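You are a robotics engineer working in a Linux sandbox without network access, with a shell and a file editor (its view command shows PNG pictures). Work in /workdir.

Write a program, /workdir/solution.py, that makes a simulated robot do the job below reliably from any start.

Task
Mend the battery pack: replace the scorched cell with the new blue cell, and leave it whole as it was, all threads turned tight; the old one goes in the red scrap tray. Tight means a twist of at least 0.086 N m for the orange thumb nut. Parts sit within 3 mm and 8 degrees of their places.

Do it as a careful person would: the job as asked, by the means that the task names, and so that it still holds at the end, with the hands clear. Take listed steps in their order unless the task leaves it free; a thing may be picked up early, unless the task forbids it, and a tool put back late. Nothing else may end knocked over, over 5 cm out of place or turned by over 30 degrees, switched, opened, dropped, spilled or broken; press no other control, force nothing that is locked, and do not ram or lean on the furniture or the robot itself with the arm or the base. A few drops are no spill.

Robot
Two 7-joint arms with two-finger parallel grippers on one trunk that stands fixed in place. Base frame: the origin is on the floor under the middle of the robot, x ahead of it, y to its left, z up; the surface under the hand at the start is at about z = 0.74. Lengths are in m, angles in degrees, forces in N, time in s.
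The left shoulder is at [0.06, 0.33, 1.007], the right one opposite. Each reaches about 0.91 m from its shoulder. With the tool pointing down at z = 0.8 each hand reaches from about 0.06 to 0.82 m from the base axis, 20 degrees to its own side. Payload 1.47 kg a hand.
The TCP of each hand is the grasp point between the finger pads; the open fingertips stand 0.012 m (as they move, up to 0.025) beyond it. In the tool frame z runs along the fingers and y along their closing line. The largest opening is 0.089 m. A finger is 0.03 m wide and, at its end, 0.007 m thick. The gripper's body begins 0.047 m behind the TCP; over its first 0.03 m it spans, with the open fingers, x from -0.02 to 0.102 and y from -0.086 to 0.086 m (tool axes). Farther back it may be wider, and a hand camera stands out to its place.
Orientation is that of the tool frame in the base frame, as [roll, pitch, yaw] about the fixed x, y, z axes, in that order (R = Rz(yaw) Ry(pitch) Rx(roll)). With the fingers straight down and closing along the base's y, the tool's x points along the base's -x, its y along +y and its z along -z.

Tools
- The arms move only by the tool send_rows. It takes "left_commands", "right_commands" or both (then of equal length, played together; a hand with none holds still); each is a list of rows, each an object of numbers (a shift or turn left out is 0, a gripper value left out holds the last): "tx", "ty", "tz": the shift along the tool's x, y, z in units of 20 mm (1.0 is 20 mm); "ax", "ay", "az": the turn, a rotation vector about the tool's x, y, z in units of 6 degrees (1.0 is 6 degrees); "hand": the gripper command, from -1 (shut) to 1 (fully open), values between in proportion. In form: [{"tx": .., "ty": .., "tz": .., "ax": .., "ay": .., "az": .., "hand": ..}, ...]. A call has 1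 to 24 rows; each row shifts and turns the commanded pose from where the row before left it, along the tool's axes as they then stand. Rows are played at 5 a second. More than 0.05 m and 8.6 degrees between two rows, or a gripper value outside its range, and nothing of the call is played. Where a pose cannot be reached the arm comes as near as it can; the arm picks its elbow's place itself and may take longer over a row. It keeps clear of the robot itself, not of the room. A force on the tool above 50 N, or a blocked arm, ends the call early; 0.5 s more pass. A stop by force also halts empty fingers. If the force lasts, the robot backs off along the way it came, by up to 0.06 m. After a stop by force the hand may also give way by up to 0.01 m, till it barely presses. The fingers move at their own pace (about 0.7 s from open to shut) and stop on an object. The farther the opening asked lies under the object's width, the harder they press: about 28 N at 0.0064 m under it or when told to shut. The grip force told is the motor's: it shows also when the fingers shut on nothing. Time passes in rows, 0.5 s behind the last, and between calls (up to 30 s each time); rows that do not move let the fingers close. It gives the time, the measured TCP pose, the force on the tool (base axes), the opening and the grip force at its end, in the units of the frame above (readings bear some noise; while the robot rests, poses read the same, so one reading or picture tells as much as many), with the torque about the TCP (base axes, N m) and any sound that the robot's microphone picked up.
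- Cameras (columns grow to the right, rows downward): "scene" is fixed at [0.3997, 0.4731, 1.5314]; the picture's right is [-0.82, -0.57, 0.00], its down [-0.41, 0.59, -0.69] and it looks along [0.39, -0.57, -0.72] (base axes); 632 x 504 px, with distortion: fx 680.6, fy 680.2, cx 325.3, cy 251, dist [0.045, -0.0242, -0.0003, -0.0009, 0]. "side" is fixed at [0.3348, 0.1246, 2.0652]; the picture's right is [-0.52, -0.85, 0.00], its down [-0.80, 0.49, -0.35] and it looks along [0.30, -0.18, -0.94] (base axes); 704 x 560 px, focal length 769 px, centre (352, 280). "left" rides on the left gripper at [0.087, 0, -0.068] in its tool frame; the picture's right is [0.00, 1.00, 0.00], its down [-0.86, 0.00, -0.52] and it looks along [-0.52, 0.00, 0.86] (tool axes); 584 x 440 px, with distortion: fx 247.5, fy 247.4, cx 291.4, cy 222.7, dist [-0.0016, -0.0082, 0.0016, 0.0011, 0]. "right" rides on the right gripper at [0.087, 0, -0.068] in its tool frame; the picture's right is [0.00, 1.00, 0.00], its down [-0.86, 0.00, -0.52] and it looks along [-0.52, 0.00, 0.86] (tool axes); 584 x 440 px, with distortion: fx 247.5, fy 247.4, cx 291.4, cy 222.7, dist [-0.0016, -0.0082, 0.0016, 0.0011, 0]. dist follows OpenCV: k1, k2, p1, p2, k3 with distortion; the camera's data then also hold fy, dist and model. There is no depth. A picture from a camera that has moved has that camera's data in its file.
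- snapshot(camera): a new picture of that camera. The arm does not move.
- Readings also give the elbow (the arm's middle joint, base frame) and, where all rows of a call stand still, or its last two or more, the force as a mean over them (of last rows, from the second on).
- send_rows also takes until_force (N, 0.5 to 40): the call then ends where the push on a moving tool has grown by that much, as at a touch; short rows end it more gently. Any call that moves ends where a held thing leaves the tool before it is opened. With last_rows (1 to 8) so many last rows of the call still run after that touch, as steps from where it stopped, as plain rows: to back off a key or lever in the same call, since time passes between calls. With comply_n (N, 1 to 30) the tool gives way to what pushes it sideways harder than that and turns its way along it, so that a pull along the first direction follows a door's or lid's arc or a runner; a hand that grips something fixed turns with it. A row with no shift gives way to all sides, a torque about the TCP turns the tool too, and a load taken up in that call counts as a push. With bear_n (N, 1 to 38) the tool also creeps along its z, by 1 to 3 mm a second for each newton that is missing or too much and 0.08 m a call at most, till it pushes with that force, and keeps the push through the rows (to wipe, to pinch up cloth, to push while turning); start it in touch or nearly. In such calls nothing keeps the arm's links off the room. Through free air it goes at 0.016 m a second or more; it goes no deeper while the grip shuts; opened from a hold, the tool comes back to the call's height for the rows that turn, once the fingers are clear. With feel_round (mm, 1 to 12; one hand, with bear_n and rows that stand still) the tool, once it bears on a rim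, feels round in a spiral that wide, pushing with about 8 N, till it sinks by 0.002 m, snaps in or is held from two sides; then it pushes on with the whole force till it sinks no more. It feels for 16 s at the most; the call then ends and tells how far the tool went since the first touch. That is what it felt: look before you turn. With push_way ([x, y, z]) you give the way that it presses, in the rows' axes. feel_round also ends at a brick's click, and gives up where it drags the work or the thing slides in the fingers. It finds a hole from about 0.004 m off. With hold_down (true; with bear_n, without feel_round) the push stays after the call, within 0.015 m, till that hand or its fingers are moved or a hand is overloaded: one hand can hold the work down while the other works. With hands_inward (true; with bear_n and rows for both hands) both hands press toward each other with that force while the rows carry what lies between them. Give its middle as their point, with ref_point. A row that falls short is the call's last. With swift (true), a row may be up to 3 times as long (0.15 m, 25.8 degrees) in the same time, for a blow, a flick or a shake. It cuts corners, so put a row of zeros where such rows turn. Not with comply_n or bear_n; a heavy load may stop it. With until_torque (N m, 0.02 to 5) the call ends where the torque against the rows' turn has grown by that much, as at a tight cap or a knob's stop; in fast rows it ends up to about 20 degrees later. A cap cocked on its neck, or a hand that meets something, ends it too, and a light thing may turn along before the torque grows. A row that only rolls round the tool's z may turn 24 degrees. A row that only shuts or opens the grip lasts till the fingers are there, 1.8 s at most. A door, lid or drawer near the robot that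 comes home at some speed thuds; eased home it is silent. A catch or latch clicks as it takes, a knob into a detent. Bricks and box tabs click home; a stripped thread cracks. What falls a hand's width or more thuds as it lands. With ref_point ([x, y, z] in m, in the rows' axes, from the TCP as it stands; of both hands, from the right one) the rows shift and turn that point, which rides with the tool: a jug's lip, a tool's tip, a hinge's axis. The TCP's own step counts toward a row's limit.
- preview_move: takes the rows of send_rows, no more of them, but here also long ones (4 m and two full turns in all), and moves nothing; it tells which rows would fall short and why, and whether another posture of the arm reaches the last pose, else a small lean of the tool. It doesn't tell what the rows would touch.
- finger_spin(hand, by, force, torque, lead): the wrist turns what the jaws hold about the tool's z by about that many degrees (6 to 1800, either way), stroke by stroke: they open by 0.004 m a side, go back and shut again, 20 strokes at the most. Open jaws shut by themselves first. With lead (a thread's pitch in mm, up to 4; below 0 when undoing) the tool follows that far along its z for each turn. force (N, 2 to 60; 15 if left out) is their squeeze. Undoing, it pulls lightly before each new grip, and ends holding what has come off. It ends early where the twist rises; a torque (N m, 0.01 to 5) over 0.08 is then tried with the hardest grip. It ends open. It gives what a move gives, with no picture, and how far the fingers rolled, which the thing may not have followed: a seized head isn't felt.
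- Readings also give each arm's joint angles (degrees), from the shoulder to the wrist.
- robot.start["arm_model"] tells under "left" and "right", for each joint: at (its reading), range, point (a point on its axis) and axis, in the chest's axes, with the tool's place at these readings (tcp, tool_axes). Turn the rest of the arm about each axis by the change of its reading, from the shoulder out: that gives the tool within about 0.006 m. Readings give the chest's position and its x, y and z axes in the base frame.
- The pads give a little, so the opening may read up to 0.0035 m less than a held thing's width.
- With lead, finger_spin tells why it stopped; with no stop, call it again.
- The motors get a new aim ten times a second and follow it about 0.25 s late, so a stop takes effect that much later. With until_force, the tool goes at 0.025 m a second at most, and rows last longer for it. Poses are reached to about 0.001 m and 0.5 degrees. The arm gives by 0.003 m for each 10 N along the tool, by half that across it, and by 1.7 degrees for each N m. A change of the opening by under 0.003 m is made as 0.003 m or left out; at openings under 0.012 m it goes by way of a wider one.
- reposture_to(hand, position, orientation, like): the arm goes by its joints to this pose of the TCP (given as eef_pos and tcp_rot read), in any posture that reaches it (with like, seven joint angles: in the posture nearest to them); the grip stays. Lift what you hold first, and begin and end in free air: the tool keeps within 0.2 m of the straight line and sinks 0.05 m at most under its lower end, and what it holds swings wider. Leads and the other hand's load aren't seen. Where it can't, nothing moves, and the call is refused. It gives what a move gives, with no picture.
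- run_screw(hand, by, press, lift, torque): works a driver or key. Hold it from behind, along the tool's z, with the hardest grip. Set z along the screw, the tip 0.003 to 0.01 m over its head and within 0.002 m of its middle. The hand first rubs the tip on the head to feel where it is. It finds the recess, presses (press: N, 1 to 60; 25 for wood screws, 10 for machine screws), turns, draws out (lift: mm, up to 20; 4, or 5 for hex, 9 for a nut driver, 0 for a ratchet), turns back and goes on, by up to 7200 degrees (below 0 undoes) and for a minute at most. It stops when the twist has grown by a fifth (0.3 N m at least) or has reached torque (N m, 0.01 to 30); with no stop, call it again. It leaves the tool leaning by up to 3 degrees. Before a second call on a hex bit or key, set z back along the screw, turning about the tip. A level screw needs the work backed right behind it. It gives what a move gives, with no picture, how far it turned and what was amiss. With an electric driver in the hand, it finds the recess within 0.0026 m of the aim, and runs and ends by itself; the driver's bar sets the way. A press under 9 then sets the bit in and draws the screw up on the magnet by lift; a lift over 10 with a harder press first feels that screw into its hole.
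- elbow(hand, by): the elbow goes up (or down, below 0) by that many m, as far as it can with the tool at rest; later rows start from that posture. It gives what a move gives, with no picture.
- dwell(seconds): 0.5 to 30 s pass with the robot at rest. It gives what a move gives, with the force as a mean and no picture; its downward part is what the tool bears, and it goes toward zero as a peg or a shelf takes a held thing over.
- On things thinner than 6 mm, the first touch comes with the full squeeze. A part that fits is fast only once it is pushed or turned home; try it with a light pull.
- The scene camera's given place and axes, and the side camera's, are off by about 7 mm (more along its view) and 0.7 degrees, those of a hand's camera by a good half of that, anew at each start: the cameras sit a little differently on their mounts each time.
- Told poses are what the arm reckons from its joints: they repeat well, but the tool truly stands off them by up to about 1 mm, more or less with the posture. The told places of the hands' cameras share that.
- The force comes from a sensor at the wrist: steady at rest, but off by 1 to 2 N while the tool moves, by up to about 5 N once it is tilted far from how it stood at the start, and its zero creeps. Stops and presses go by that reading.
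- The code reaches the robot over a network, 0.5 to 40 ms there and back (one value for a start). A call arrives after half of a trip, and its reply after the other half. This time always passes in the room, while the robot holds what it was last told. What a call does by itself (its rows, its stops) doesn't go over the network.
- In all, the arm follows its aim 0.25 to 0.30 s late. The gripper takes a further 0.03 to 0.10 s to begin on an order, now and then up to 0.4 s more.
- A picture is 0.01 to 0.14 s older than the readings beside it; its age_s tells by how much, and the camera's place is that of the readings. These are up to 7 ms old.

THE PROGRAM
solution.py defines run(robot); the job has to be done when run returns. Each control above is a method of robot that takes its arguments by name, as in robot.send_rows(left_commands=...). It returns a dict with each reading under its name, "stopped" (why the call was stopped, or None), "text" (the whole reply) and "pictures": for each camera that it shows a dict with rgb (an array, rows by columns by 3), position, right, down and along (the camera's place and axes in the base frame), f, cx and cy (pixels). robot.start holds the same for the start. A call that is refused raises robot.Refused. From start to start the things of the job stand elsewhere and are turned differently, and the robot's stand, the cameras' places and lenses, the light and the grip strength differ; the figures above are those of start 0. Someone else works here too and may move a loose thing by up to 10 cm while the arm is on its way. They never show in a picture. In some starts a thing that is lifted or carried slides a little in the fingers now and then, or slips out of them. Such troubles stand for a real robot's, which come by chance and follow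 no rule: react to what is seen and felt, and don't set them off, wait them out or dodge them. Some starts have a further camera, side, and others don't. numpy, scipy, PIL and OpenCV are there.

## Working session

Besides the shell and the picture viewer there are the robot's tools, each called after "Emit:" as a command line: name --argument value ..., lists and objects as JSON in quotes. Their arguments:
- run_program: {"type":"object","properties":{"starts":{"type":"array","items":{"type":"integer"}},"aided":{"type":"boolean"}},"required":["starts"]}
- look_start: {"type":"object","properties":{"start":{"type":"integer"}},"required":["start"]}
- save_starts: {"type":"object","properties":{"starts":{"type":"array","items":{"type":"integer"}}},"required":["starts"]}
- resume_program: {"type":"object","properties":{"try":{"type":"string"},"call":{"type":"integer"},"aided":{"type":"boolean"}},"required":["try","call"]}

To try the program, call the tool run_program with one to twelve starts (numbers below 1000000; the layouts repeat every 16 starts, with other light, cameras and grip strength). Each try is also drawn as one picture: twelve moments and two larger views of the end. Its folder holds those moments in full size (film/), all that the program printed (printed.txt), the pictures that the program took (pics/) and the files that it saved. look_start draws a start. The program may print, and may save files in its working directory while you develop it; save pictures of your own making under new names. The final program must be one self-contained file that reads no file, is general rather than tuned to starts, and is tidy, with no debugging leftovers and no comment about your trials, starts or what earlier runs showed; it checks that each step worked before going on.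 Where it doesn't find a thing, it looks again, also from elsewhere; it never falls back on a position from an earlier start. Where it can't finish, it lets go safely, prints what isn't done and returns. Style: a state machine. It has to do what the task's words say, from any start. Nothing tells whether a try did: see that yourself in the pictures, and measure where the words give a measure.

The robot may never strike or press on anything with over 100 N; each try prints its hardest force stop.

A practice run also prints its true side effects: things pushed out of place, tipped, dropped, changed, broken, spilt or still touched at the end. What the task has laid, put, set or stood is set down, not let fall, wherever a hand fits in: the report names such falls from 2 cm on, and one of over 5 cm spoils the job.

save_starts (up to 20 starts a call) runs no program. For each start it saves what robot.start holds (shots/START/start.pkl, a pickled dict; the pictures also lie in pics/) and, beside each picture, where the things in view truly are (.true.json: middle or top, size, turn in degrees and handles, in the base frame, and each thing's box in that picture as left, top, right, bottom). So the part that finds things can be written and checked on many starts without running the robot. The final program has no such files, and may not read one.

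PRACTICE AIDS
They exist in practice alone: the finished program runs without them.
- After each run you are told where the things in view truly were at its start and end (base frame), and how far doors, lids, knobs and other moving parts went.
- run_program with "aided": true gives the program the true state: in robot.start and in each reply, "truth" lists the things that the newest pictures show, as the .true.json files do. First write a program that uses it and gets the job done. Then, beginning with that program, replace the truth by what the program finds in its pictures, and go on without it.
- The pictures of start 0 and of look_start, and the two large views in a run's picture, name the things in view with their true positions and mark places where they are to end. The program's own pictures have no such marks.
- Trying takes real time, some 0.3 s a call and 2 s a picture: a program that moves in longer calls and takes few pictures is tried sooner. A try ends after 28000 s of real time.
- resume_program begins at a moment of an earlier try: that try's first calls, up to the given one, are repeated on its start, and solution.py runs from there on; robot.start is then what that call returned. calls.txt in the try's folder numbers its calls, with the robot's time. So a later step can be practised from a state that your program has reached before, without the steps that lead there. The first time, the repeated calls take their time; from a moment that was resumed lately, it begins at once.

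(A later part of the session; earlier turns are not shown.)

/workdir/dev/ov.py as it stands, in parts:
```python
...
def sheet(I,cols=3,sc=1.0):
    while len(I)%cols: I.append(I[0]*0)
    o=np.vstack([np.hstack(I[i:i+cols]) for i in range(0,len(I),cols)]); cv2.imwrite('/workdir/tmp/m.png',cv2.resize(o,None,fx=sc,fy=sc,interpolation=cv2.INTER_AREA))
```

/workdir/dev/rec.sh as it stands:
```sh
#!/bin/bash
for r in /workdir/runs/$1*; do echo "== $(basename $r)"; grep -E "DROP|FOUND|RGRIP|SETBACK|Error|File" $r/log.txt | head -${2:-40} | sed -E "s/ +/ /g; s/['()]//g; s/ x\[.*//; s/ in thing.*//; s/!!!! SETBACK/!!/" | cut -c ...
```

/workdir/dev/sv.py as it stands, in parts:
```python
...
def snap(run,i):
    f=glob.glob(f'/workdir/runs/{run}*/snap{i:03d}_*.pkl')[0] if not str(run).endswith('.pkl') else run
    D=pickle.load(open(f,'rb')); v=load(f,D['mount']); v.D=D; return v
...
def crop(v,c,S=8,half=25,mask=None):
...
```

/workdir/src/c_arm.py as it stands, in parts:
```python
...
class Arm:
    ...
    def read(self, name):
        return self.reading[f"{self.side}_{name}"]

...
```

```bash
cd /workdir; dev/rec.sh 028 45; cat dev/sv.py; cat dev/lg.sh
```

```text
== 028_start17
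>>>> DROP cover f 0.60 pitch 30
!! the cover slipped out of the fingers
 FOUND cover ASKEW, mid [380. -72. 760.] err [-0.21 -0.26 0.67] tilt 90 true tilt 90,
 RGRIP cover left cost 1.27 span 0.080 top [1. 0. 0.] pitch -30 heading 133
!! the cover slipped out of the fingers
 FOUND cover TABLE, mid [ 425. -100. 780.] err [ 0.11 -0.12 0.18] tilt 0 true tilt 0,
>>>> DROP contact board f 0.70 pitch 0
!! the contact board slipped out of the fingers
 FOUND contact board ASKEW, mid [ 471. -245. 750.] err [0.08 0.68 4.64] tilt 21 true tilt 0,
 RGRIP contact board right cost 0.50 span 0.026 top [-0. 0. 1.] pitch 0 heading -56
!! the contact board isnt between the fingers
 FOUND contact board ASKEW, mid [ 463. -250. 749.] err [-0.11 -0.14 4.46] tilt 21 true tilt 0,
 RGRIP contact board right cost 0.43 span 0.026 top [-0. 0. 1.] pitch 0 heading -62
!! the contact board isnt between the fingers
 FOUND contact board ASKEW, mid [ 456. -254. 750.] err [-0.1 -0.26 4.64] tilt 22 true tilt 0,
 RGRIP contact board right cost 0.44 span 0.026 top [0. 0. 1.] pitch 0 heading -61
!! the contact board isnt between the fingers
 FOUND contact board ASKEW, mid [ 444. -260. 750.] err [-0.65 -0.3 4.88] tilt 22 true tilt 0,
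 RGRIP contact board right cost 0.64 span 0.026 top [0. 0. 1.] pitch 15 heading 118
!! the contact board isnt between the fingers
 FOUND contact board ASKEW, mid [ 452. -256. 750.] err [0.66 0.38 4.96] tilt 23 true tilt 0,
 RGRIP contact board right cost 0.44 span 0.026 top [-0. 0. 1.] pitch 0 heading -56
!! the contact board isnt between the fingers
 FOUND contact board ASKEW, mid [ 446. -260. 750.] err [0.57 0.09 4.77] tilt 23 true tilt 0,
 RGRIP contact board right cost 0.44 span 0.026 top [-0. 0. 1.] pitch 0 heading -56
!! the contact board isnt between the fingers
 FOUND contact board ASKEW, mid [ 439. -264. 750.] err [0.52 0.79 4.99] tilt 24 true tilt 0,
 RGRIP contact board right cost 0.50 span 0.026 top [0. 0. 1.] pitch 0 heading -57
!! the contact board isnt between the fingers
== 028_start21
>>>> DROP cover f 0.71 pitch 30
!! the cover slipped out of the fingers
 FOUND cover ASKEW, mid [605. -47. 770.] err [ 0.38 -0.85 0.64] tilt 78 true tilt 78,
 RGRIP cover right cost 1.34 span 0.080 top [1. 0. 0.] pitch -30 heading -83
!! the cover cant be got between the fingers
 FOUND cover ASKEW, mid [606. -46. 769.] err [-0.01 -0.27 0.46] tilt 77 true tilt 77,
 RGRIP cover right cost 1.32 span 0.080 top [1. 0. 0.] pitch -30 heading -80
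!! the cover cant be got between the fingers
 FOUND cover ASKEW, mid [607. -45. 769.] err [0.27 0.53 0.43] tilt 76 true tilt 76,
 RGRIP cover right cost 1.35 span 0.080 top [1. 0. 0.] pitch 60 heading 101
!! the cover cant be got between the fingers
 FOUND cover ASKEW, mid [607. -45. 769.] err [ 0.38 -0.28 0.29] tilt 76 true tilt 76,
 RGRIP cover right cost 1.35 span 0.080 top [-1. -0. -0.] pitch -30 heading -77
!! the cover cant be got between the fingers
 FOUND cover ASKEW, mid [621. -52. 774.] err [11.58 -8.39 5.21] tilt 94 true tilt 75,
 RGRIP cover right cost 1.32 span 0.080 top [-1. -0. -0.] pitch -30 heading -80
!! the cover cant be got between the fingers
 FOUND cover ASKEW, mid [623. -54. 779.] err [ 13.78 -10.09 10.25] tilt 93 true tilt 75,
 RGRIP cover right cost 1.34 span 0.080 top [-1. -0. -0.] pitch -30 heading -85
!! the cover cant be got between the fingers
 FOUND cover ASKEW, mid [609. -44. 770.] err [ 0.06 -0.29 0.52] tilt 75 true tilt 75,
 RGRIP cover right cost 1.33 span 0.080 top [1. 0. 0.] pitch -30 heading -76
!! the cover cant be got between the fingers
== 028_start22
>>>> DROP cover f 0.01 pitch 0
!! the cover slipped out of the fingers
 FOUND cover PACK, mid [570. -33. 796.] err [ 0.43 -0.2 -0.23] tilt 0 true tilt 0,
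>>>> DROP contact board f 0.56 pitch 0
!! the contact board slipped out of the fingers
 FOUND contact board ASKEW, mid [503. -36. 746.] err [ 0.14 -0.39 1.11] tilt 2 true tilt 0,
 RGRIP contact board right cost 0.71 span 0.026 top [0. 0. 1.] pitch 45 heading 50
>>>> DROP scorched cell f 0.06 pitch 0
!! the scorched cell slipped out of the fingers
 FOUND scorched cell ASKEW, no truth,
 RGRIP scorched cell right cost 1.16 span 0.064 top [-0.16 0.99 0. ] pitch 30 heading -1
!! the right hand didnt get where it was sent
 RGRIP scorched cell right cost 1.12 span 0.064 top [-0.16 0.99 0. ] pitch 30 heading -1
!! the right hand didnt get where it was sent
 RGRIP scorched cell right cost 1.12 span 0.064 top [-0.16 0.99 0. ] pitch 30 heading -1
!! the right hand didnt get where it was sent
 RGRIP scorched cell right cost 1.14 span 0.064 top [-0.16 0.99 0. ] pitch 30 heading -1
!! the right hand didnt get where it was sent
 RGRIP scorched cell right cost 1.12 span 0.064 top [-0.16 0.99 0. ] pitch 30 heading -1
!! the right hand didnt get where it was sent
 RGRIP scorched cell right cost 1.16 span 0.064 top [-0.16 0.99 0. ] pitch 45 heading -1
!! the right hand didnt get where it was sent
 RGRIP scorched cell right cost 1.18 span 0.064 top [-0.16 0.99 0. ] pitch 30 heading -1
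!! the right hand didnt get where it was sent
# helpers for snaps saved by the hook
exec(open('/workdir/dev/tv.py').read().split("if __name__")[0]); exec(open('/workdir/dev/ov.py').read())
MAKE={'thumb nut':lambda:make_nut(0),'cover':make_cover,'contact board':make_board,'new cell':make_new_cell,'scorched cell':make_old_cell,'scrap tray':make_scrap_tray,'cell holder':make_holder}
def snap(run,i):
    f=glob.glob(f'/workdir/runs/{run}*/snap{i:03d}_*.pkl')[0] if not str(run).endswith('.pkl') else run
    D=pickle.load(open(f,'rb')); v=load(f,D['mount']); v.D=D; return v
def tp(v,name,near=None):
    key={'new cell':'blue cell'}.get(name,name)
    c=[t for t in v.truth if key in t['name'] and 'foot_top_z' in t]
    if not c: return None
    near=v.tool[:3,3] if near is None else near
    t=min(c,key=lambda t:np.linalg.norm(np.array(t['centre'])-near))
    return frame((*t['centre'][:2],t['foot_top_z'][0]))@turn('z',t['yaw'])
def crop(v,c,S=8,half=25,mask=None):
    c0=v.project(np.array([c]))[0]; n=int(2*half*S)
    M=np.array([[S,0,n/2-S*c0[0]],[0,S,n/2-S*c0[1]]])
    im=cv2.warpAffine(v.image[:,:,::-1].clip(0,255).astype(np.uint8),M,(n,n),flags=cv2.INTER_CUBIC)
    if mask:
        m=cv2.warpAffine(v.masks[mask].astype(np.uint8)*255,M,(n,n),flags=cv2.INTER_LINEAR)>127
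        cv2.drawContours(im,cv2.findContours(m.astype(np.uint8),cv2.RETR_LIST,cv2.CHAIN_APPROX_NONE)[0],-1,(255,0,255),1)
    return im
#!/bin/bash
# lg.sh run from-pattern nlines
awk -v p="$2" '$0~p{f=1} f' /workdir/runs/$1*/log.txt | grep -v "${4:-^      f}" | head -${3:-40} | sed -E 's#(fit_board|fit_cell|fit_cover|fit_nut|undo_nut|scrap_cell|lift_cover|lift_board|tighten_nut)/##; s/ +/ /g; s/stopped in row ([0-9]+) \([a-z ]*\): /STOP\1 /' | cut -c1-${W:-220}
```

```bash
cd /workdir; W=260 dev/lg.sh 028_start17 "FOUND contact board" 24; echo; W=300 dev/lg.sh 028_start21 "FOUND cover" 14; echo; W=300 dev/lg.sh 028_start22 "FOUND scorched" 10
```

```text
 FOUND contact board ('ASKEW', 'mid [ 471. -245. 750.] err [0.08 0.68 4.64] tilt 21 true tilt 0', 'x[ 0.56 -0.83 0. ] z[0.3 0.21 0.93]')
 RGRIP contact board right cost 0.50 span 0.026 top [-0. 0. 1.] pitch 0 heading -56 in thing [47.09 -0. 28.82]
#310 t505 r right_part/take_askew/rise_to/move n5 [0.4263, -0.2222, 0.9996] [179.8, -0.1, 152.1] err [-0.3 0.1 -0.4] F[-0.2, 0.4, 0.0] Mz0.01 w0.0888 g0.1 q=-1,-18,15,129,5,68,-140 ey=-0.31
#311 t511 r right_part/take_askew/travel/move n24 [0.4908, -0.2696, 1.0001] [162.3, -0.4, -20.1] err [-13.9 9.7 0.1] F[0.4, 0.3, 0.4] Mz-0.01 w0.0888 g0.1 q=-36,0,52,111,-14,79,39 ey=-0.32
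#312 t512 r right_part/take_askew/travel/move n6 [0.5043, -0.2802, 0.9995] [158.8, -0.2, -56.0] F[0.4, 0.7, 0.7] Mz0.01 w0.0888 g0.2 q=-33,15,50,96,-18,94,76 ey=-0.36
#313 t514 r right_part/take_askew/fingers n1 [0.5042, -0.2793, 0.9999] [158.8, -0.2, -55.9] F[0.7, 0.6, 0.6] Mz0.0 w0.0376 g0.0 q=-33,15,50,96,-18,94,76 ey=-0.36
#314 t516 r right_part/take_askew/move n9 [0.5034, -0.2791, 0.8032] [158.5, -0.1, -55.6] err [-1.3 0.2 -0.19] F[0.5, 0.6, 0.7] Mz0.0 w0.0376 g0.1 q=-27,31,43,111,-29,69,86 ey=-0.38
#315 SNAP 59 right_part/take_askew/look
#316 t517 r right_part/take_askew/descend/move n2 [0.5052, -0.28, 0.7952] [158.8, 0.3, -56.1] err [ 0.5 -0.7 -0.19] F[0.3, 0.6, 0.5] Mz0.01 w0.0376 g0.1 q=-27,32,42,111,-30,68,87 ey=-0.39
#317 t519 r right_part/take_askew/descend/feel n7 [0.5052, -0.2795, 0.7722] [158.6, -0.1, -55.6] err [ 0.5 -0.2 0.2] F[0.5, 0.6, 0.5] Mz0.02 w0.0376 g0.0 {'until_force': 4.0} q=-26,34,40,111,-32,66,88 ey=-0.39
#318 t520 r right_part/take_askew/grip/fingers n1 [0.5052, -0.2795, 0.7722] [158.6, -0.1, -55.6] F[0.6, 0.7, 0.7] Mz0.02 w0.0 g23.0 q=-26,34,40,111,-32,66,88 ey=-0.39
#319 t521 r right_part/take_askew/grip/fingers n1 [0.5052, -0.2795, 0.7722] [158.6, -0.1, -55.6] F[0.5, 0.6, 0.5] Mz0.02 w0.038 g0.0 q=-26,34,40,111,-32,66,88 ey=-0.39
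!!!! SETBACK the contact board isn't between the fingers
#320 t524 r find_part/find/rough_poses/look_round/rise_to/move n11 [0.5043, -0.2798, 1.0001] [158.6, -0.1, -55.6] err [-0.9 -0.3 0.1] F[0.1, 0.5, 0.8] Mz0.01 w0.038 g0.2 q=-31,15,48,96,-17,94,75 ey=-0.35
#321 t527 r find_part/find/rough_poses/look_round/look_from/travel/move n12 [0.4467, -0.2892, 0.9999] [-179.8, 0.1, -118.6] err [-0.46 0.03 -0.1 ] F[-0.1, 0.2, 0.2] Mz0.01 w0.038 g0.1 q=-42,-23,42,128,16,70,110 ey=-0.25
#322 t528 r find_part/find/rough_poses/look_round/look_from/fingers n1 [0.4468, -0.2892, 1.0] [-179.8, 0.1, -118.6] F[-0.2, 0.1, 0.1] Mz0.0 w0.0884 g0.0 q=-42,-23,42,128,16,70,110 ey=-0.25
#323 SNAP 60 find_part/find/rough_poses/look_round/look_from/look
#324 t531 r find_part/find/rough_poses/look_round/look_from/travel/move n13 [0.5153, -0.2687, 1.0] [179.9, 0.2, -28.5] err [0.31 0.54 0. ] F[0.0, 0.4, 0.3] Mz0.0 w0.0884 g0.0 q=-31,-3,38,114,2,68,34 ey=-0.31
#325 SNAP 61 find_part/find/rough_poses/look_round/look_from/look
#326 t534 r find_part/find/rough_poses/look_round/look_from/travel/move n13 [0.495, -0.2007, 0.9997] [180.0, 0.0, 61.5] err [ 0.01 0.71 -0.3 ] F[0.0, 0.2, -0.3] Mz0.0 w0.0884 g0.1 q=-21,-5,36,116,3,68,-47 ey=-0.31
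#327 SNAP 62 find_part/find/rough_poses/look_round/look_from/look
#328 t537 r find_part/find/rough_poses/look_round/look_from/travel/move n13 [0.4275, -0.2212, 0.9994] [179.7, 0.1, 151.2] err [ 0.33 0.2 -0.6 ] F[0.3, 0.0, 0.2] Mz0.01 w0.0884 g0.1 q=-13,-20,26,129,9,68,-143 ey=-0.29
#329 SNAP 63 find_part/find/rough_poses/look_round/look_from/look
 fit cell holder 1 sup 1.00 vis 0.43 [537.3 -96.9 740. ] yaw -55.8 TRUE-ERR [3.27 0.09 0.51] yaw -0.8 tilt 0

 FOUND cover ('ASKEW', 'mid [605. -47. 770.] err [ 0.38 -0.85 0.64] tilt 78 true tilt 78', 'x[ 0.13 -0.99 -0.03] z[0.97 0.12 0.22]')
 RGRIP cover right cost 1.34 span 0.080 top [1. 0. 0.] pitch -30 heading -83 in thing [ 34.38 -10.91 40. ]
#245 t400 r right_part/take_askew/rise_to/move n5 [0.5808, -0.0907, 0.9998] [180.0, 0.0, -119.9] err [ 0.1 0.2 -0.2] F[-0.1, 0.0, -0.4] Mz-0.02 w0.0883 g0.0 q=53,22,-35,86,13,75,136 ey=-0.23
#246 t402 r right_part/take_askew/travel/move n10 [0.6074, -0.0811, 1.0002] [-165.8, 29.0, -76.1] err [-0.16 0.4 0.2 ] F[-1.4, 0.7, -0.5] Mz-0.13 w0.0883 g0.2 q=39,14,-26,102,42,56,72 ey=-0.27
#247 t403 r right_part/take_askew/fingers n1 [0.6074, -0.0812, 1.0003] [-165.8, 29.0, -76.1] F[-1.5, 0.7, -0.4] Mz-0.14 w0.0883 g0.1 q=39,14,-26,102,42,56,72 ey=-0.27
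#248 t405 r right_part/take_askew/move n8 [0.6071, -0.0808, 0.8476] [-165.7, 29.4, -75.8] err [-0.46 0.7 -0.06] F[-1.4, 0.7, -0.5] Mz-0.12 w0.0883 g0.0 q=37,27,-22,108,60,44,53 ey=-0.24
#249 SNAP 39 right_part/take_askew/look
#250 t407 r right_part/take_askew/descend/move n2 [0.607, -0.0815, 0.8401] [-165.6, 29.4, -75.8] err [-0.56 -0. 0.44] F[-1.3, 0.9, -0.4] Mz-0.12 w0.0883 g0.1 q=37,27,-22,109,61,43,52 ey=-0.24
#251 t409 r right_part/take_askew/descend/feel n17 [0.6082, -0.0815, 0.804] [-165.7, 29.3, -75.3] err [ 0.64 -0. 24.58] F[-1.4, 0.6, -0.6] Mz-0.12 w0.0883 g0.1 {'until_force': 4.0} STOP12 the force on the tool changed by as mu q=35,32,-19,108,64,41,48 ey=-0.23
#252 t411 r right_part/take_askew/descend/move n6 [0.607, -0.0819, 0.8484] [-165.7, 29.0, -76.0] err [-0.56 -0.4 0.74] F[-1.3, 0.7, -0.7] Mz-0.12 w0.0883 g0.1 q=37,26,-22,109,59,43,54 ey=-0.24
!!!! SETBACK the cover can't be got between the fingers
#253 t413 r find_part/find/rough_poses/look_round/rise_to/move n8 [0.6063, -0.082, 1.0] [-165.7, 29.0, -76.0] err [-0.7 -0.1 0. ] F[-1.4, 0.7, -0.4] Mz-0.12 w0.0883 g0.1 q=39,14,-26,102,42,56,72 ey=-0.27
#254 t416 r find_part/find/rough_poses/look_round/look_from/travel/move n10 [0.5803, -0.0898, 0.9997] [180.0, 0.0, -121.0] err [ 0.64 -0.07 -0.3 ] F[0.0, 0.1, -0.4] Mz0.01 w0.0883 g0.0 q=53,22,-36,86,13,75,137 ey=-0.23
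#255 SNAP 40 find_part/find/rough_poses/look_round/look_from/look

 FOUND scorched cell ('ASKEW', 'no truth', 'x[-0.99 0.03 -0.16] z[0.02 1. 0.06]')
 RGRIP scorched cell right cost 1.16 span 0.064 top [-0.16 0.99 0. ] pitch 30 heading -1 in thing [-4.7 17.28 32. ]
#366 t587 r right_part/take_askew/rise_to/move n5 [0.6863, -0.0943, 1.0] [180.0, 0.3, 157.9] err [ 0.5 -0.23 0. ] F[0.3, -0.2, 0.3] Mz-0.01 w0.0889 g0.0 q=11,48,21,43,-16,90,-131 ey=-0.26
#367 t588 r right_part/take_askew/travel/move n24 [0.6925, -0.095, 1.0005] [179.9, -1.3, 150.4] err [-138.23 16.02 0.5 ] F[0.4, 0.1, 0.3] Mz-0.02 w0.0889 g0.0 q=16,57,16,25,-12,99,-127 ey=-0.24
#368 t588 r right_part/take_askew/travel/move n1 [0.6922, -0.0952, 1.0003] [179.9, -1.3, 150.5] F[0.3, 0.1, 0.3] Mz-0.01 w0.0889 g0.1 q=15,56,16,25,-13,99,-127 ey=-0.24
!!!! SETBACK the right hand didn't get where it was sent
 RGRIP scorched cell right cost 1.12 span 0.064 top [-0.16 0.99 0. ] pitch 30 heading -1 in thing [-4.7 17.28 32. ]
#369 t589 r right_part/take_askew/travel/move n24 [0.6924, -0.0951, 0.9996] [-180.0, -1.4, 149.5] err [-138.33 15.92 -0.4 ] F[0.2, 0.1, 0.3] Mz-0.01 w0.0889 g0.1 q=16,56,16,26,-12,98,-126 ey=-0.24
!!!! SETBACK the right hand didn't get where it was sent
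 RGRIP scorched cell right cost 1.12 span 0.064 top [-0.16 0.99 0. ] pitch 30 heading -1 in thing [-4.7 17.28 32. ]
```

```bash
cd /workdir; cat dev/tv.py | head -40; cat dev/ov.py; cat dev/ft.py; grep -n "SNAP" runs/028_start22/log.txt | tail -14; grep -E "cand" runs/028_start22/log.txt | tail -3
```

```text
import sys,pickle,glob,time
exec(open('/workdir/src/a_geometry.py').read()+open('/workdir/src/b_vision.py').read())
np.set_printoptions(precision=2, suppress=True, linewidth=170)
def nominal(p,tool):
    U,_,V=np.linalg.svd(np.array([p['right'],p['down'],p['along']]).T); return inverse(tool)@frame(p['position'],U@V)
NOM=frame((0.087,0,-0.068),np.array([[0,1,0],[-0.856,0,-0.517],[-0.517,0,0.856]]).T/1.0)
def load(f,mount=None,camaxes=False):
    D=pickle.load(open(f,'rb')); h,p=list(D['pictures'].items())[0]; S=D['state']
    tool=frame(S[h+'_eef_pos'],Rotation.from_euler('xyz',S[h+'_tcp_rot'],degrees=True).as_matrix())
    if camaxes: tool[:3,:3]=(tool@nominal(p,tool))[:3,:3]@NOM[:3,:3].T
    v=View(p,tool,S[h+'_gripper_width'],NOM if mount is None else mount); v.truth=D.get('truth',[]); v.h=h; v.tag=D['tag']; v.S=S; v.raw=p['rgb']
    return v
def true_pose(v,name,k=0):
    t=[t for t in v.truth if name in t['name'] and 'centre' in t]
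    if len(t)<=k: return None
    t=t[k]; return frame((*t['centre'][:2],t['foot_top_z'][0]))@turn('z',t['yaw'])
H=make_holder(); N=[make_nut(x) for x in (-STUD_X,STUD_X)]; C=make_cover()
PACK=H.pieces+[Piece(transform(n.seat,n.body),'orange') for n in N]
def pack_block(T,view=None): return placed(T,[block(0.156,0.039,0.016,0.096)])
def calib(start,h,camaxes=False,sel=None):
    V=[load(f,camaxes=camaxes) for f in sorted(glob.glob(f'/workdir/runs/014_start{start}/snap*_{h}*.pkl')) if 'cal' in f or 'mid' in f or 'survey' in f]
    T0=true_pose(V[1],'holder')
    if sel: V=[V[i] for i in sel]
    F=fit(V,PACK,T0,ON_TABLE,pack_block,reach=14,calibrate=True)
    for v in V: v.mount=F.mount
    F=fit(V,PACK,F.pose,ON_TABLE,pack_block,reach=4,calibrate=True)
    for v in V: v.mount=F.mount
    return V,F,T0
if __name__=='__main__':
  for ca in (False,True):
    E=[]
    for s in (0,4,5,8,10,12):
        for h in 'lr':
            t=time.time(); V,F,T0=calib(s,h,ca); t=time.time()-t
            S=[fit([v],H.pieces,F.pose,ON_TABLE,pack_block,reach=4) for v in V[1:]]
            e=np.array([np.r_[(f.pose-F.pose)[:2,3]*1e3,yaw_of(f.pose)-yaw_of(F.pose)] for f in S]); E.append(e)
            print(s,h,(F.mount-NOM)[:3,3]*1e3,(F.pose-T0)[:2,3]*1e3,'%.2f sup %.2f vis %.2f t %.1f'%(yaw_of(F.pose)-yaw_of(T0),F.support,F.visible,t),'single max',abs(e).max(0),np.array([f.support for f in S]),np.array([f.visible for f in S]))
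    print('rms',np.sqrt((np.vstack(E)**2).mean(0)))
def overlay(v,pieces,T,blk=(),S=6,size=100,reach=2.0,mask=None):
    c=v.project(transform(T,np.vstack([p.points for p in pieces]))); c0=(c.min(0)+c.max(0))/2
    size=max(size,int((c.max(0)-c.min(0)).max()+20)); S=600/size
    M=np.array([[S,0,300-S*c0[0]],[0,S,300-S*c0[1]]])
    im=cv2.warpAffine(v.image[:,:,::-1].clip(0,255).astype(np.uint8),M,(600,600),flags=cv2.INTER_CUBIC)
    if mask:
        m=cv2.warpAffine(v.masks[mask].astype(np.uint8)*255,M,(600,600),flags=cv2.INTER_LINEAR)>127
        cv2.drawContours(im,cv2.findContours(m.astype(np.uint8),cv2.RETR_LIST,cv2.CHAIN_APPROX_NONE)[0],-1,(255,0,255),1)
    for p in pieces:
        X,n=outline(v,v.camera,transform(T,p.points)); uv=v.project(X); seen=v.sees(X,blk); o=edge_offsets(v,uv,n,p.colour,reach)
        for a,nn,s,oo in zip(uv,n,seen,o):
            q=tuple(np.round(M@np.r_[a,1]).astype(int))
            if not s: cv2.circle(im,q,1,(128,128,128),-1)
            elif np.isnan(oo): cv2.circle(im,q,2,(0,0,255),-1)
            else: cv2.circle(im,q,2,(0,255,0),-1); cv2.line(im,q,tuple(np.round(M@np.r_[a+nn*oo*2,1]).astype(int)),(0,255,255),1)
    return im
def sheet(I,cols=3,sc=1.0):
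    while len(I)%cols: I.append(I[0]*0)
    o=np.vstack([np.hstack(I[i:i+cols]) for i in range(0,len(I),cols)]); cv2.imwrite('/workdir/tmp/m.png',cv2.resize(o,None,fx=sc,fy=sc,interpolation=cv2.INTER_AREA))
# offline finder test: python dev/ft.py <run prefix> [max groups] ; replays every group of four look_round views
import sys,re,types
exec(open('/workdir/dev/sv.py').read()); exec(open('/workdir/src/c_arm.py').read()); exec(open('/workdir/src/d_job.py').read())
def bench_of(v):
    b=Bench.__new__(Bench); b.arms=[]; b.holder,b.scrap=make_holder(),make_scrap_tray(); b.cover,b.board=make_cover(),make_board()
    b.nuts=[make_nut(-STUD_X),make_nut(STUD_X)]; b.new_cell,b.old_cell=make_new_cell(),make_old_cell(); b.parts=[b.cover,b.board,*b.nuts,b.old_cell,b.new_cell]
    for t,(n,pl,pose,seat) in zip([b.holder,b.scrap]+b.parts,v.D['things']): t.place,t.pose,t.seat=Place[pl],pose,seat
    if b.old_cell.seat is not None: del b.holder.boxes[1+int(np.argmin(np.abs(np.array(SOCKETS_X)-b.old_cell.seat[0,3])))]
    return b
def tr(V,part,pose):
    key={'new cell':'blue cell'}.get(part.name,part.name); mid=transform(pose,(0,0,part.height/2))
    c=[t for v in V for t in v.truth if key in t['name'] and 'foot_top_z' in t]
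    if not c: return 'no truth'
    t=min(c,key=lambda t:np.linalg.norm(np.array(t['centre'])-mid))
    return 'err %s tilt %.0f/%s'%(np.round((mid-t['centre'])*1e3,1),tilt_of(pose),t['tilt'])
def groups(prefix):
    for d in sorted(glob.glob(f'/workdir/runs/{prefix}*')):
        L=[(int(m.group(1)),m.group(2)) for m in re.finditer(r'SNAP (\d+) (\S+)',open(d+'/log.txt').read())]; i=0
        while i+3<len(L):
            if 'look_round' in L[i][1] and all(L[i+k][1]==L[i][1] for k in range(4)): yield d.split('/')[-1],L[i][0],'rough' in L[i][1]; i+=4
            else: i+=1
def replay(run,i,rough):
    V=[snap(run,i+k) for k in range(4)]; b=bench_of(V[0]); part=[p for p in b.parts if p.place is Place.LOST][0]; F=Finder(b); t0=time.time()
    if rough:
        C=F.candidates(V,part,0.25); m=Silhouettes(V,part,b.standing(part))
        print(run[4:],i,part.name,'rough',' | '.join('%s a%.2f g%.2f'%(tr(V,part,p),m.agreement(p),m.agreement(p,1.5)) for p in C),'%.0fs'%(time.time()-t0)); return V,b,part,(C or [None])[0]
    key={'new cell':'blue cell'}.get(part.name,part.name); aim=np.mean([transform(v.tool,(-0.05,0,0)) for v in V],axis=0)
    c=[t for v in V for t in v.truth if key in t['name'] and 'foot_top_z' in t and np.linalg.norm(t['centre'][:2]-aim[:2])<0.05]
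    start=frame(np.array(min(c,key=lambda t:np.linalg.norm(t['centre'][:2]-aim[:2]))['centre'])+0.003-part.middle) if c else frame((*aim[:2],0.75))
    P=F.measure(V,part,start); m=Silhouettes(V,part,b.standing(part))
    print(run[4:],i,part.name,'CLOSE' if c else 'close(nothing there)',None if P is None else '%s %s a%.2f sup%.2f'%(F.place_of(part,P).name,tr(V,part,P),m.agreement(P),LAST[0].support),'%.0fs'%(time.time()-t0)); return V,b,part,P
LAST=[None]; _f=fit
def fit(*a,**k): LAST[0]=_f(*a,**k); return LAST[0]
if __name__=='__main__':
    n=int(sys.argv[2]) if len(sys.argv)>2 else 999; seen=Counter()
    for run,i,rough in groups(sys.argv[1]):
        seen[run]+=1
        if seen[run]<=n and (len(sys.argv)<4 or (sys.argv[3]=='r')==rough): replay(run,i,rough)
403:#322 SNAP 58 right_part/park/set_down/look
411:#327 SNAP 59 right_part/park/set_down/look
416:#331 SNAP 60 inspect_cells/cell_tops/look_from/look
420:#334 SNAP 61 scrap_cell/take_to/take/reach_for/close_in/look
424:#337 SNAP 62 scrap_cell/take_to/take/reach_for/close_in/look
431:#343 SNAP 63 scrap_cell/take_to/take/look
444:#351 SNAP 64 find_part/find/rough_poses/look_round/look_from/look
446:#353 SNAP 65 find_part/find/rough_poses/look_round/look_from/look
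448:#355 SNAP 66 find_part/find/rough_poses/look_round/look_from/look
450:#357 SNAP 67 find_part/find/rough_poses/look_round/look_from/look
455:#359 SNAP 68 find_part/find/look_round/look_from/look
457:#361 SNAP 69 find_part/find/look_round/look_from/look
459:#363 SNAP 70 find_part/find/look_round/look_from/look
461:#365 SNAP 71 find_part/find/look_round/look_from/look
   cand contact board mid [504. -36. 747.] err [ 1.06 -0.32  1.68] tilt 172 true tilt 0
   cand scorched cell mid [807. -85. 803.] err [250.36 -33.53  15.16] tilt 89 true tilt 0
   cand scorched cell mid [549. -63. 796.] err [ -7.95 -11.59   7.58] tilt 113 true tilt 0
```

```bash
cd /workdir; cat > tmp/a.py <<'E'
exec(open('/workdir/dev/sv.py').read())
I=[snap('028_start22',i).raw[:,:,::-1] for i in (64,66,68,70)]
sheet(I,2)
E
python tmp/a.py; cp tmp/m.png tmp/m1.png
cat > tmp/a.py <<'E'
exec(open('/workdir/dev/sv.py').read())
I=[]
for i in (55,56,57,58):
    v=snap('028_start17',i); I.append(crop(v,(0.471,-0.245,0.75),S=3,half=90,mask='green'))
for i in (39,):
    v=snap('028_start21',i); I.append(crop(v,(0.605,-0.047,0.77),S=1.5,half=180))
    v=snap('028_start21',37); I.append(crop(v,(0.605,-0.047,0.77),S=2,half=135))
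sheet(I,3)
E
python tmp/a.py
```

```text
(no output)
```

View /workdir/tmp/m1.png

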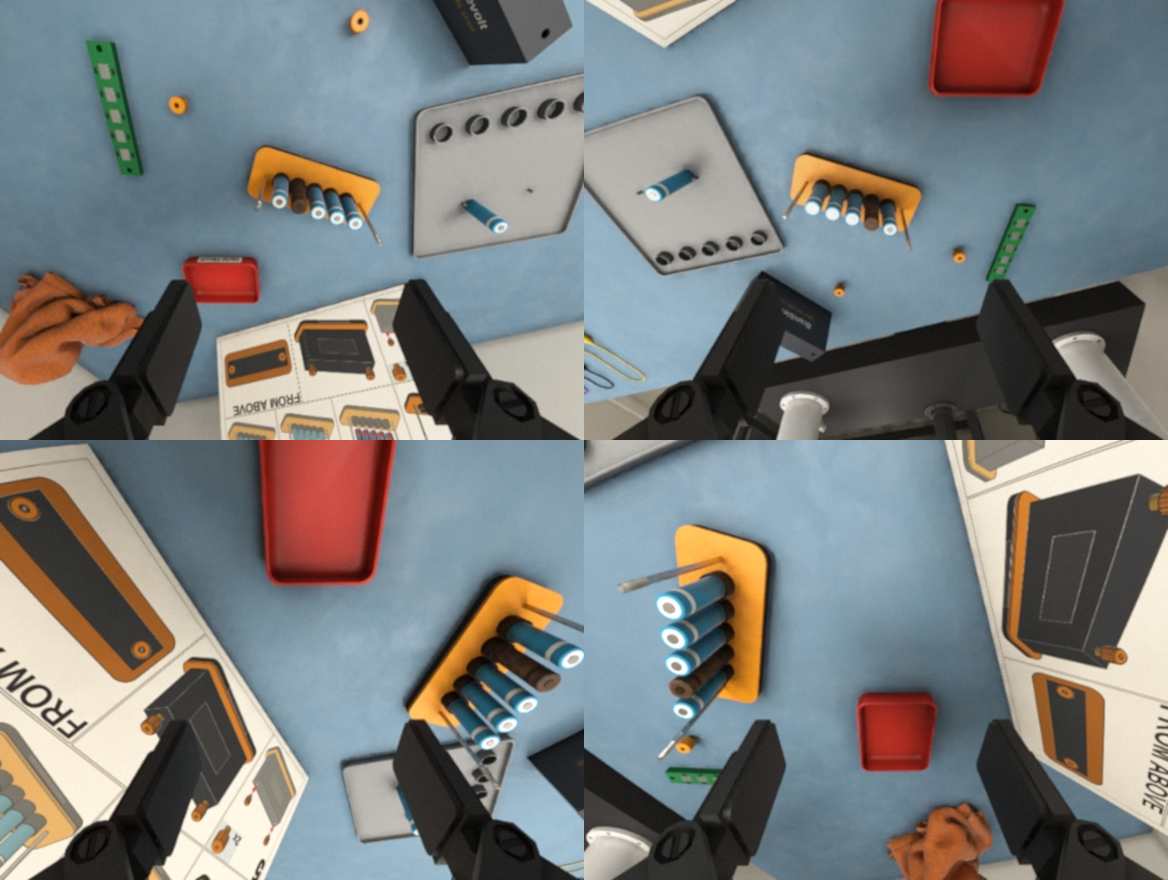

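View /workdir/tmp/m.png

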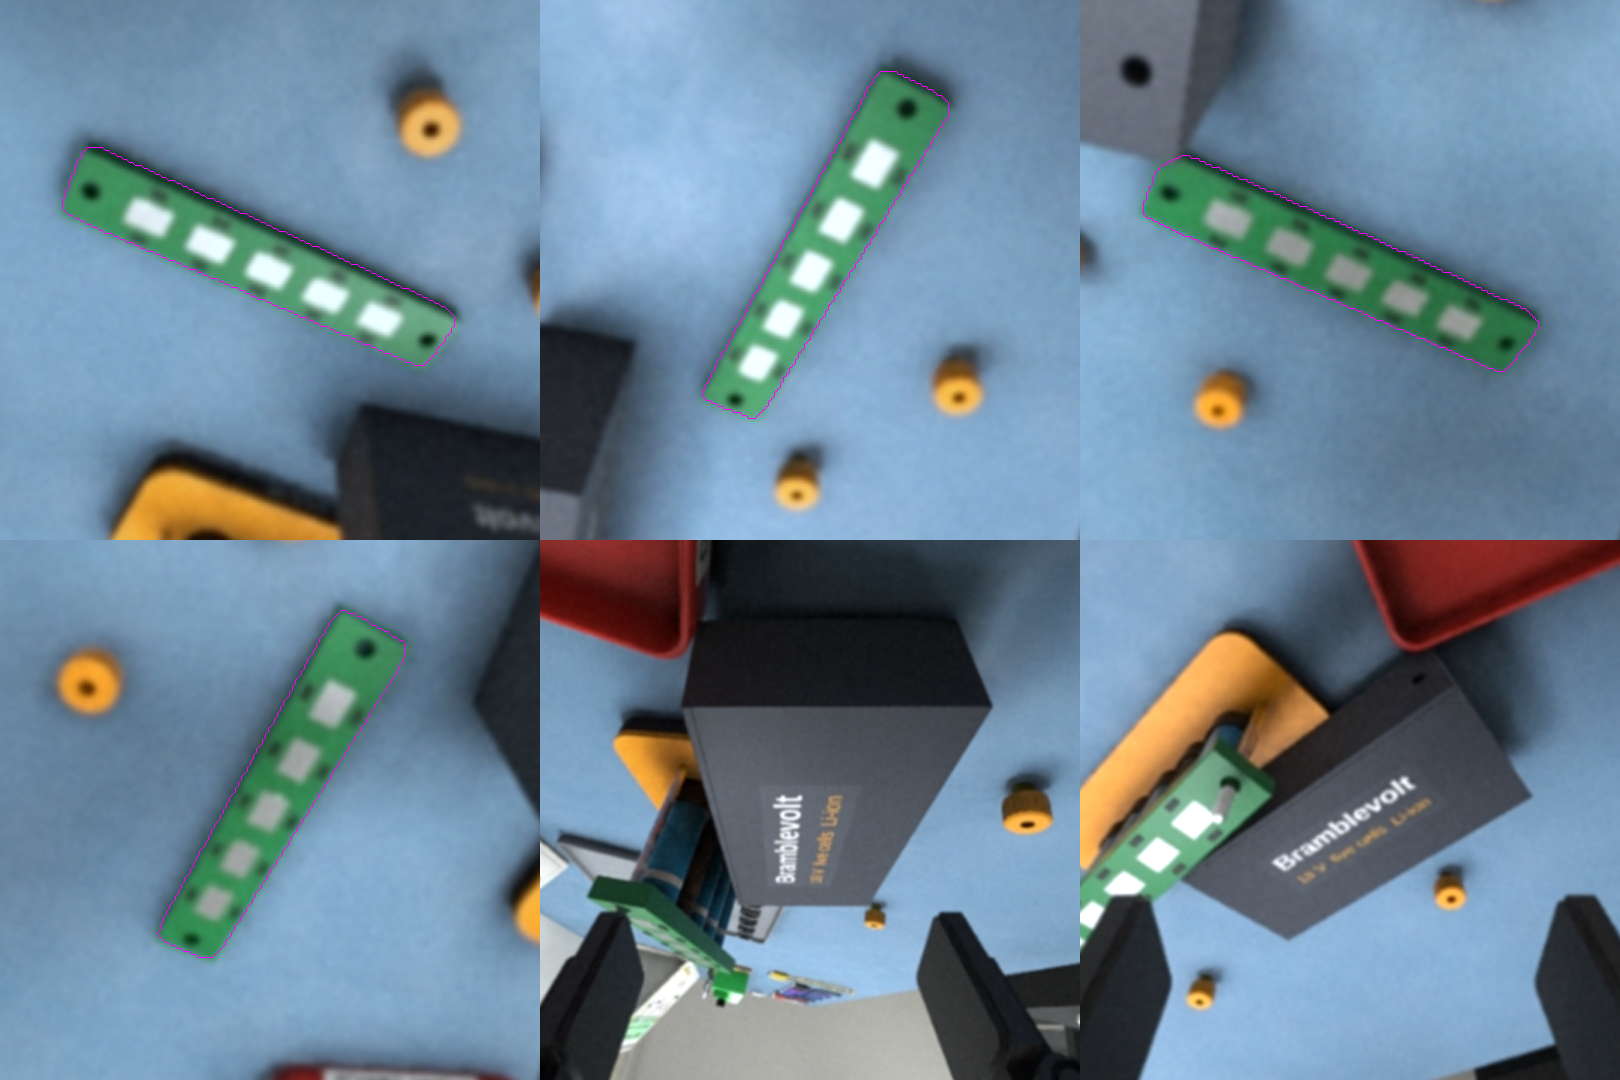

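```bash
cd /workdir; for r in runs/0{1[5-9],2[0-6]}_*; do f=$r/log.txt; [ -f $f ] || continue; n=$(grep -c "" $f); s=$(grep -B2 -m1 "slipped" $f | head -3 | sed -E 's/ +/ /g' | cut -c1-130 | tr '\n' '|'); echo "$(basename $r) $n $s"; done | cut -c1-330 | awk 'NF>2'; ls runs | wc -l
```

```text
016_start6 713 #353 t568 l fit_board/install/take/feel n6 [0.4004, -0.0316, 0.7874] [179.9, -0.4, -155.1] err [-0.2 0.9 0.3] F[-0.2, 0.2, -0.1] M|#354 t569 l fit_board/install/close_in/travel/move n6 [0.4007, -0.0319, 0.901] [-180.0, -0.5, -155.0] err [ 0.3 -0.3 -0.53] F[0.2,|!!!! SETBACK the contact board slipped out of the fin
020_start3 1237  fit cell holder 1 sup 0.07 vis 0.71 [ 845.4 -283.5 740. ] yaw -42.4 TRUE-ERR [ 229.42 -177.54 0.5 ] yaw 41.6 tilt 0|#573 t975 r fit_cover/install/close_in/search/travel/move n23 [0.6172, -0.1065, 0.999] [179.9, 0.3, -86.9] err [-0.41 -0.6 -1. ] F|!!!! SETBACK the cover slipped out of the fingers|
020_start6 1426 #869 t1536 l fit_cover/install/close_in/search/travel/lift_elbow n0 [0.5739, -0.0319, 0.9999] [-179.9, 0.2, 99.8] F[0.1, 0.1, -0.2|#870 t1538 l fit_cover/install/close_in/search/travel/move n24 [0.5137, 0.0399, 1.0134] [-179.9, 0.0, 11.4] err [ 113.7 -140.1 -26|!!!! SETBACK the cover slipped out of the fingers|
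026_start16 363 #213 t331 r lift_cover/lift_off/take/grip/fingers n1 [0.6441, -0.0481, 0.8293] [179.8, -0.1, 56.4] F[-0.6, 0.4, 0.9] Mz-0.03 w0.03|#214 t336 r lift_cover/lift_off/take/feel n24 [0.6443, -0.0477, 0.9083] [179.8, -0.2, 56.5] err [ 0.2 0.4 -22. ] F[-0.3, 0.3, -0.2|!!!! SETBACK the cover slipped out of the fingers|
026_start20 637 #213 t328 l lift_cover/lift_off/take/grip/fingers n1 [0.6325, 0.1352, 0.8292] [-179.8, -0.2, -100.8] F[0.1, 0.3, -0.1] Mz0.01 w0.0|#214 t332 l lift_cover/lift_off/take/feel n24 [0.6329, 0.1348, 0.8979] [-180.0, -0.5, -100.8] err [ 0.4 -0.4 -32.3] F[-0.4, 0.2, 0|!!!! SETBACK the cover slipped out of the fingers|
026_start21 831 #318 t500 l fit_board/refit/install/close_in/travel/rise_to/move n6 [0.5287, 0.272, 0.9025] [179.5, -0.1, 89.9] err [0.2 0.6 0.52]|#319 t502 l fit_board/refit/install/close_in/travel/move n22 [0.5274, 0.218, 0.9056] [179.7, 0.1, 58.5] err [ 8.28 226.08 -14.4 ] |!!!! SETBACK the contact board slipped out of the fi
026_start24 398 #214 t340 l lift_cover/lift_off/take/grip/fingers n1 [0.5756, 0.0873, 0.829] [-179.8, 0.3, -98.1] F[0.2, 0.4, -0.1] Mz0.01 w0.0387|#215 t343 l lift_cover/lift_off/take/feel n24 [0.5752, 0.0875, 0.8773] [-179.7, 0.3, -98.1] err [ -0.4 0.2 -52.7] F[0.3, 0.6, 0.1]|!!!! SETBACK the cover slipped out of the fingers|
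53
```

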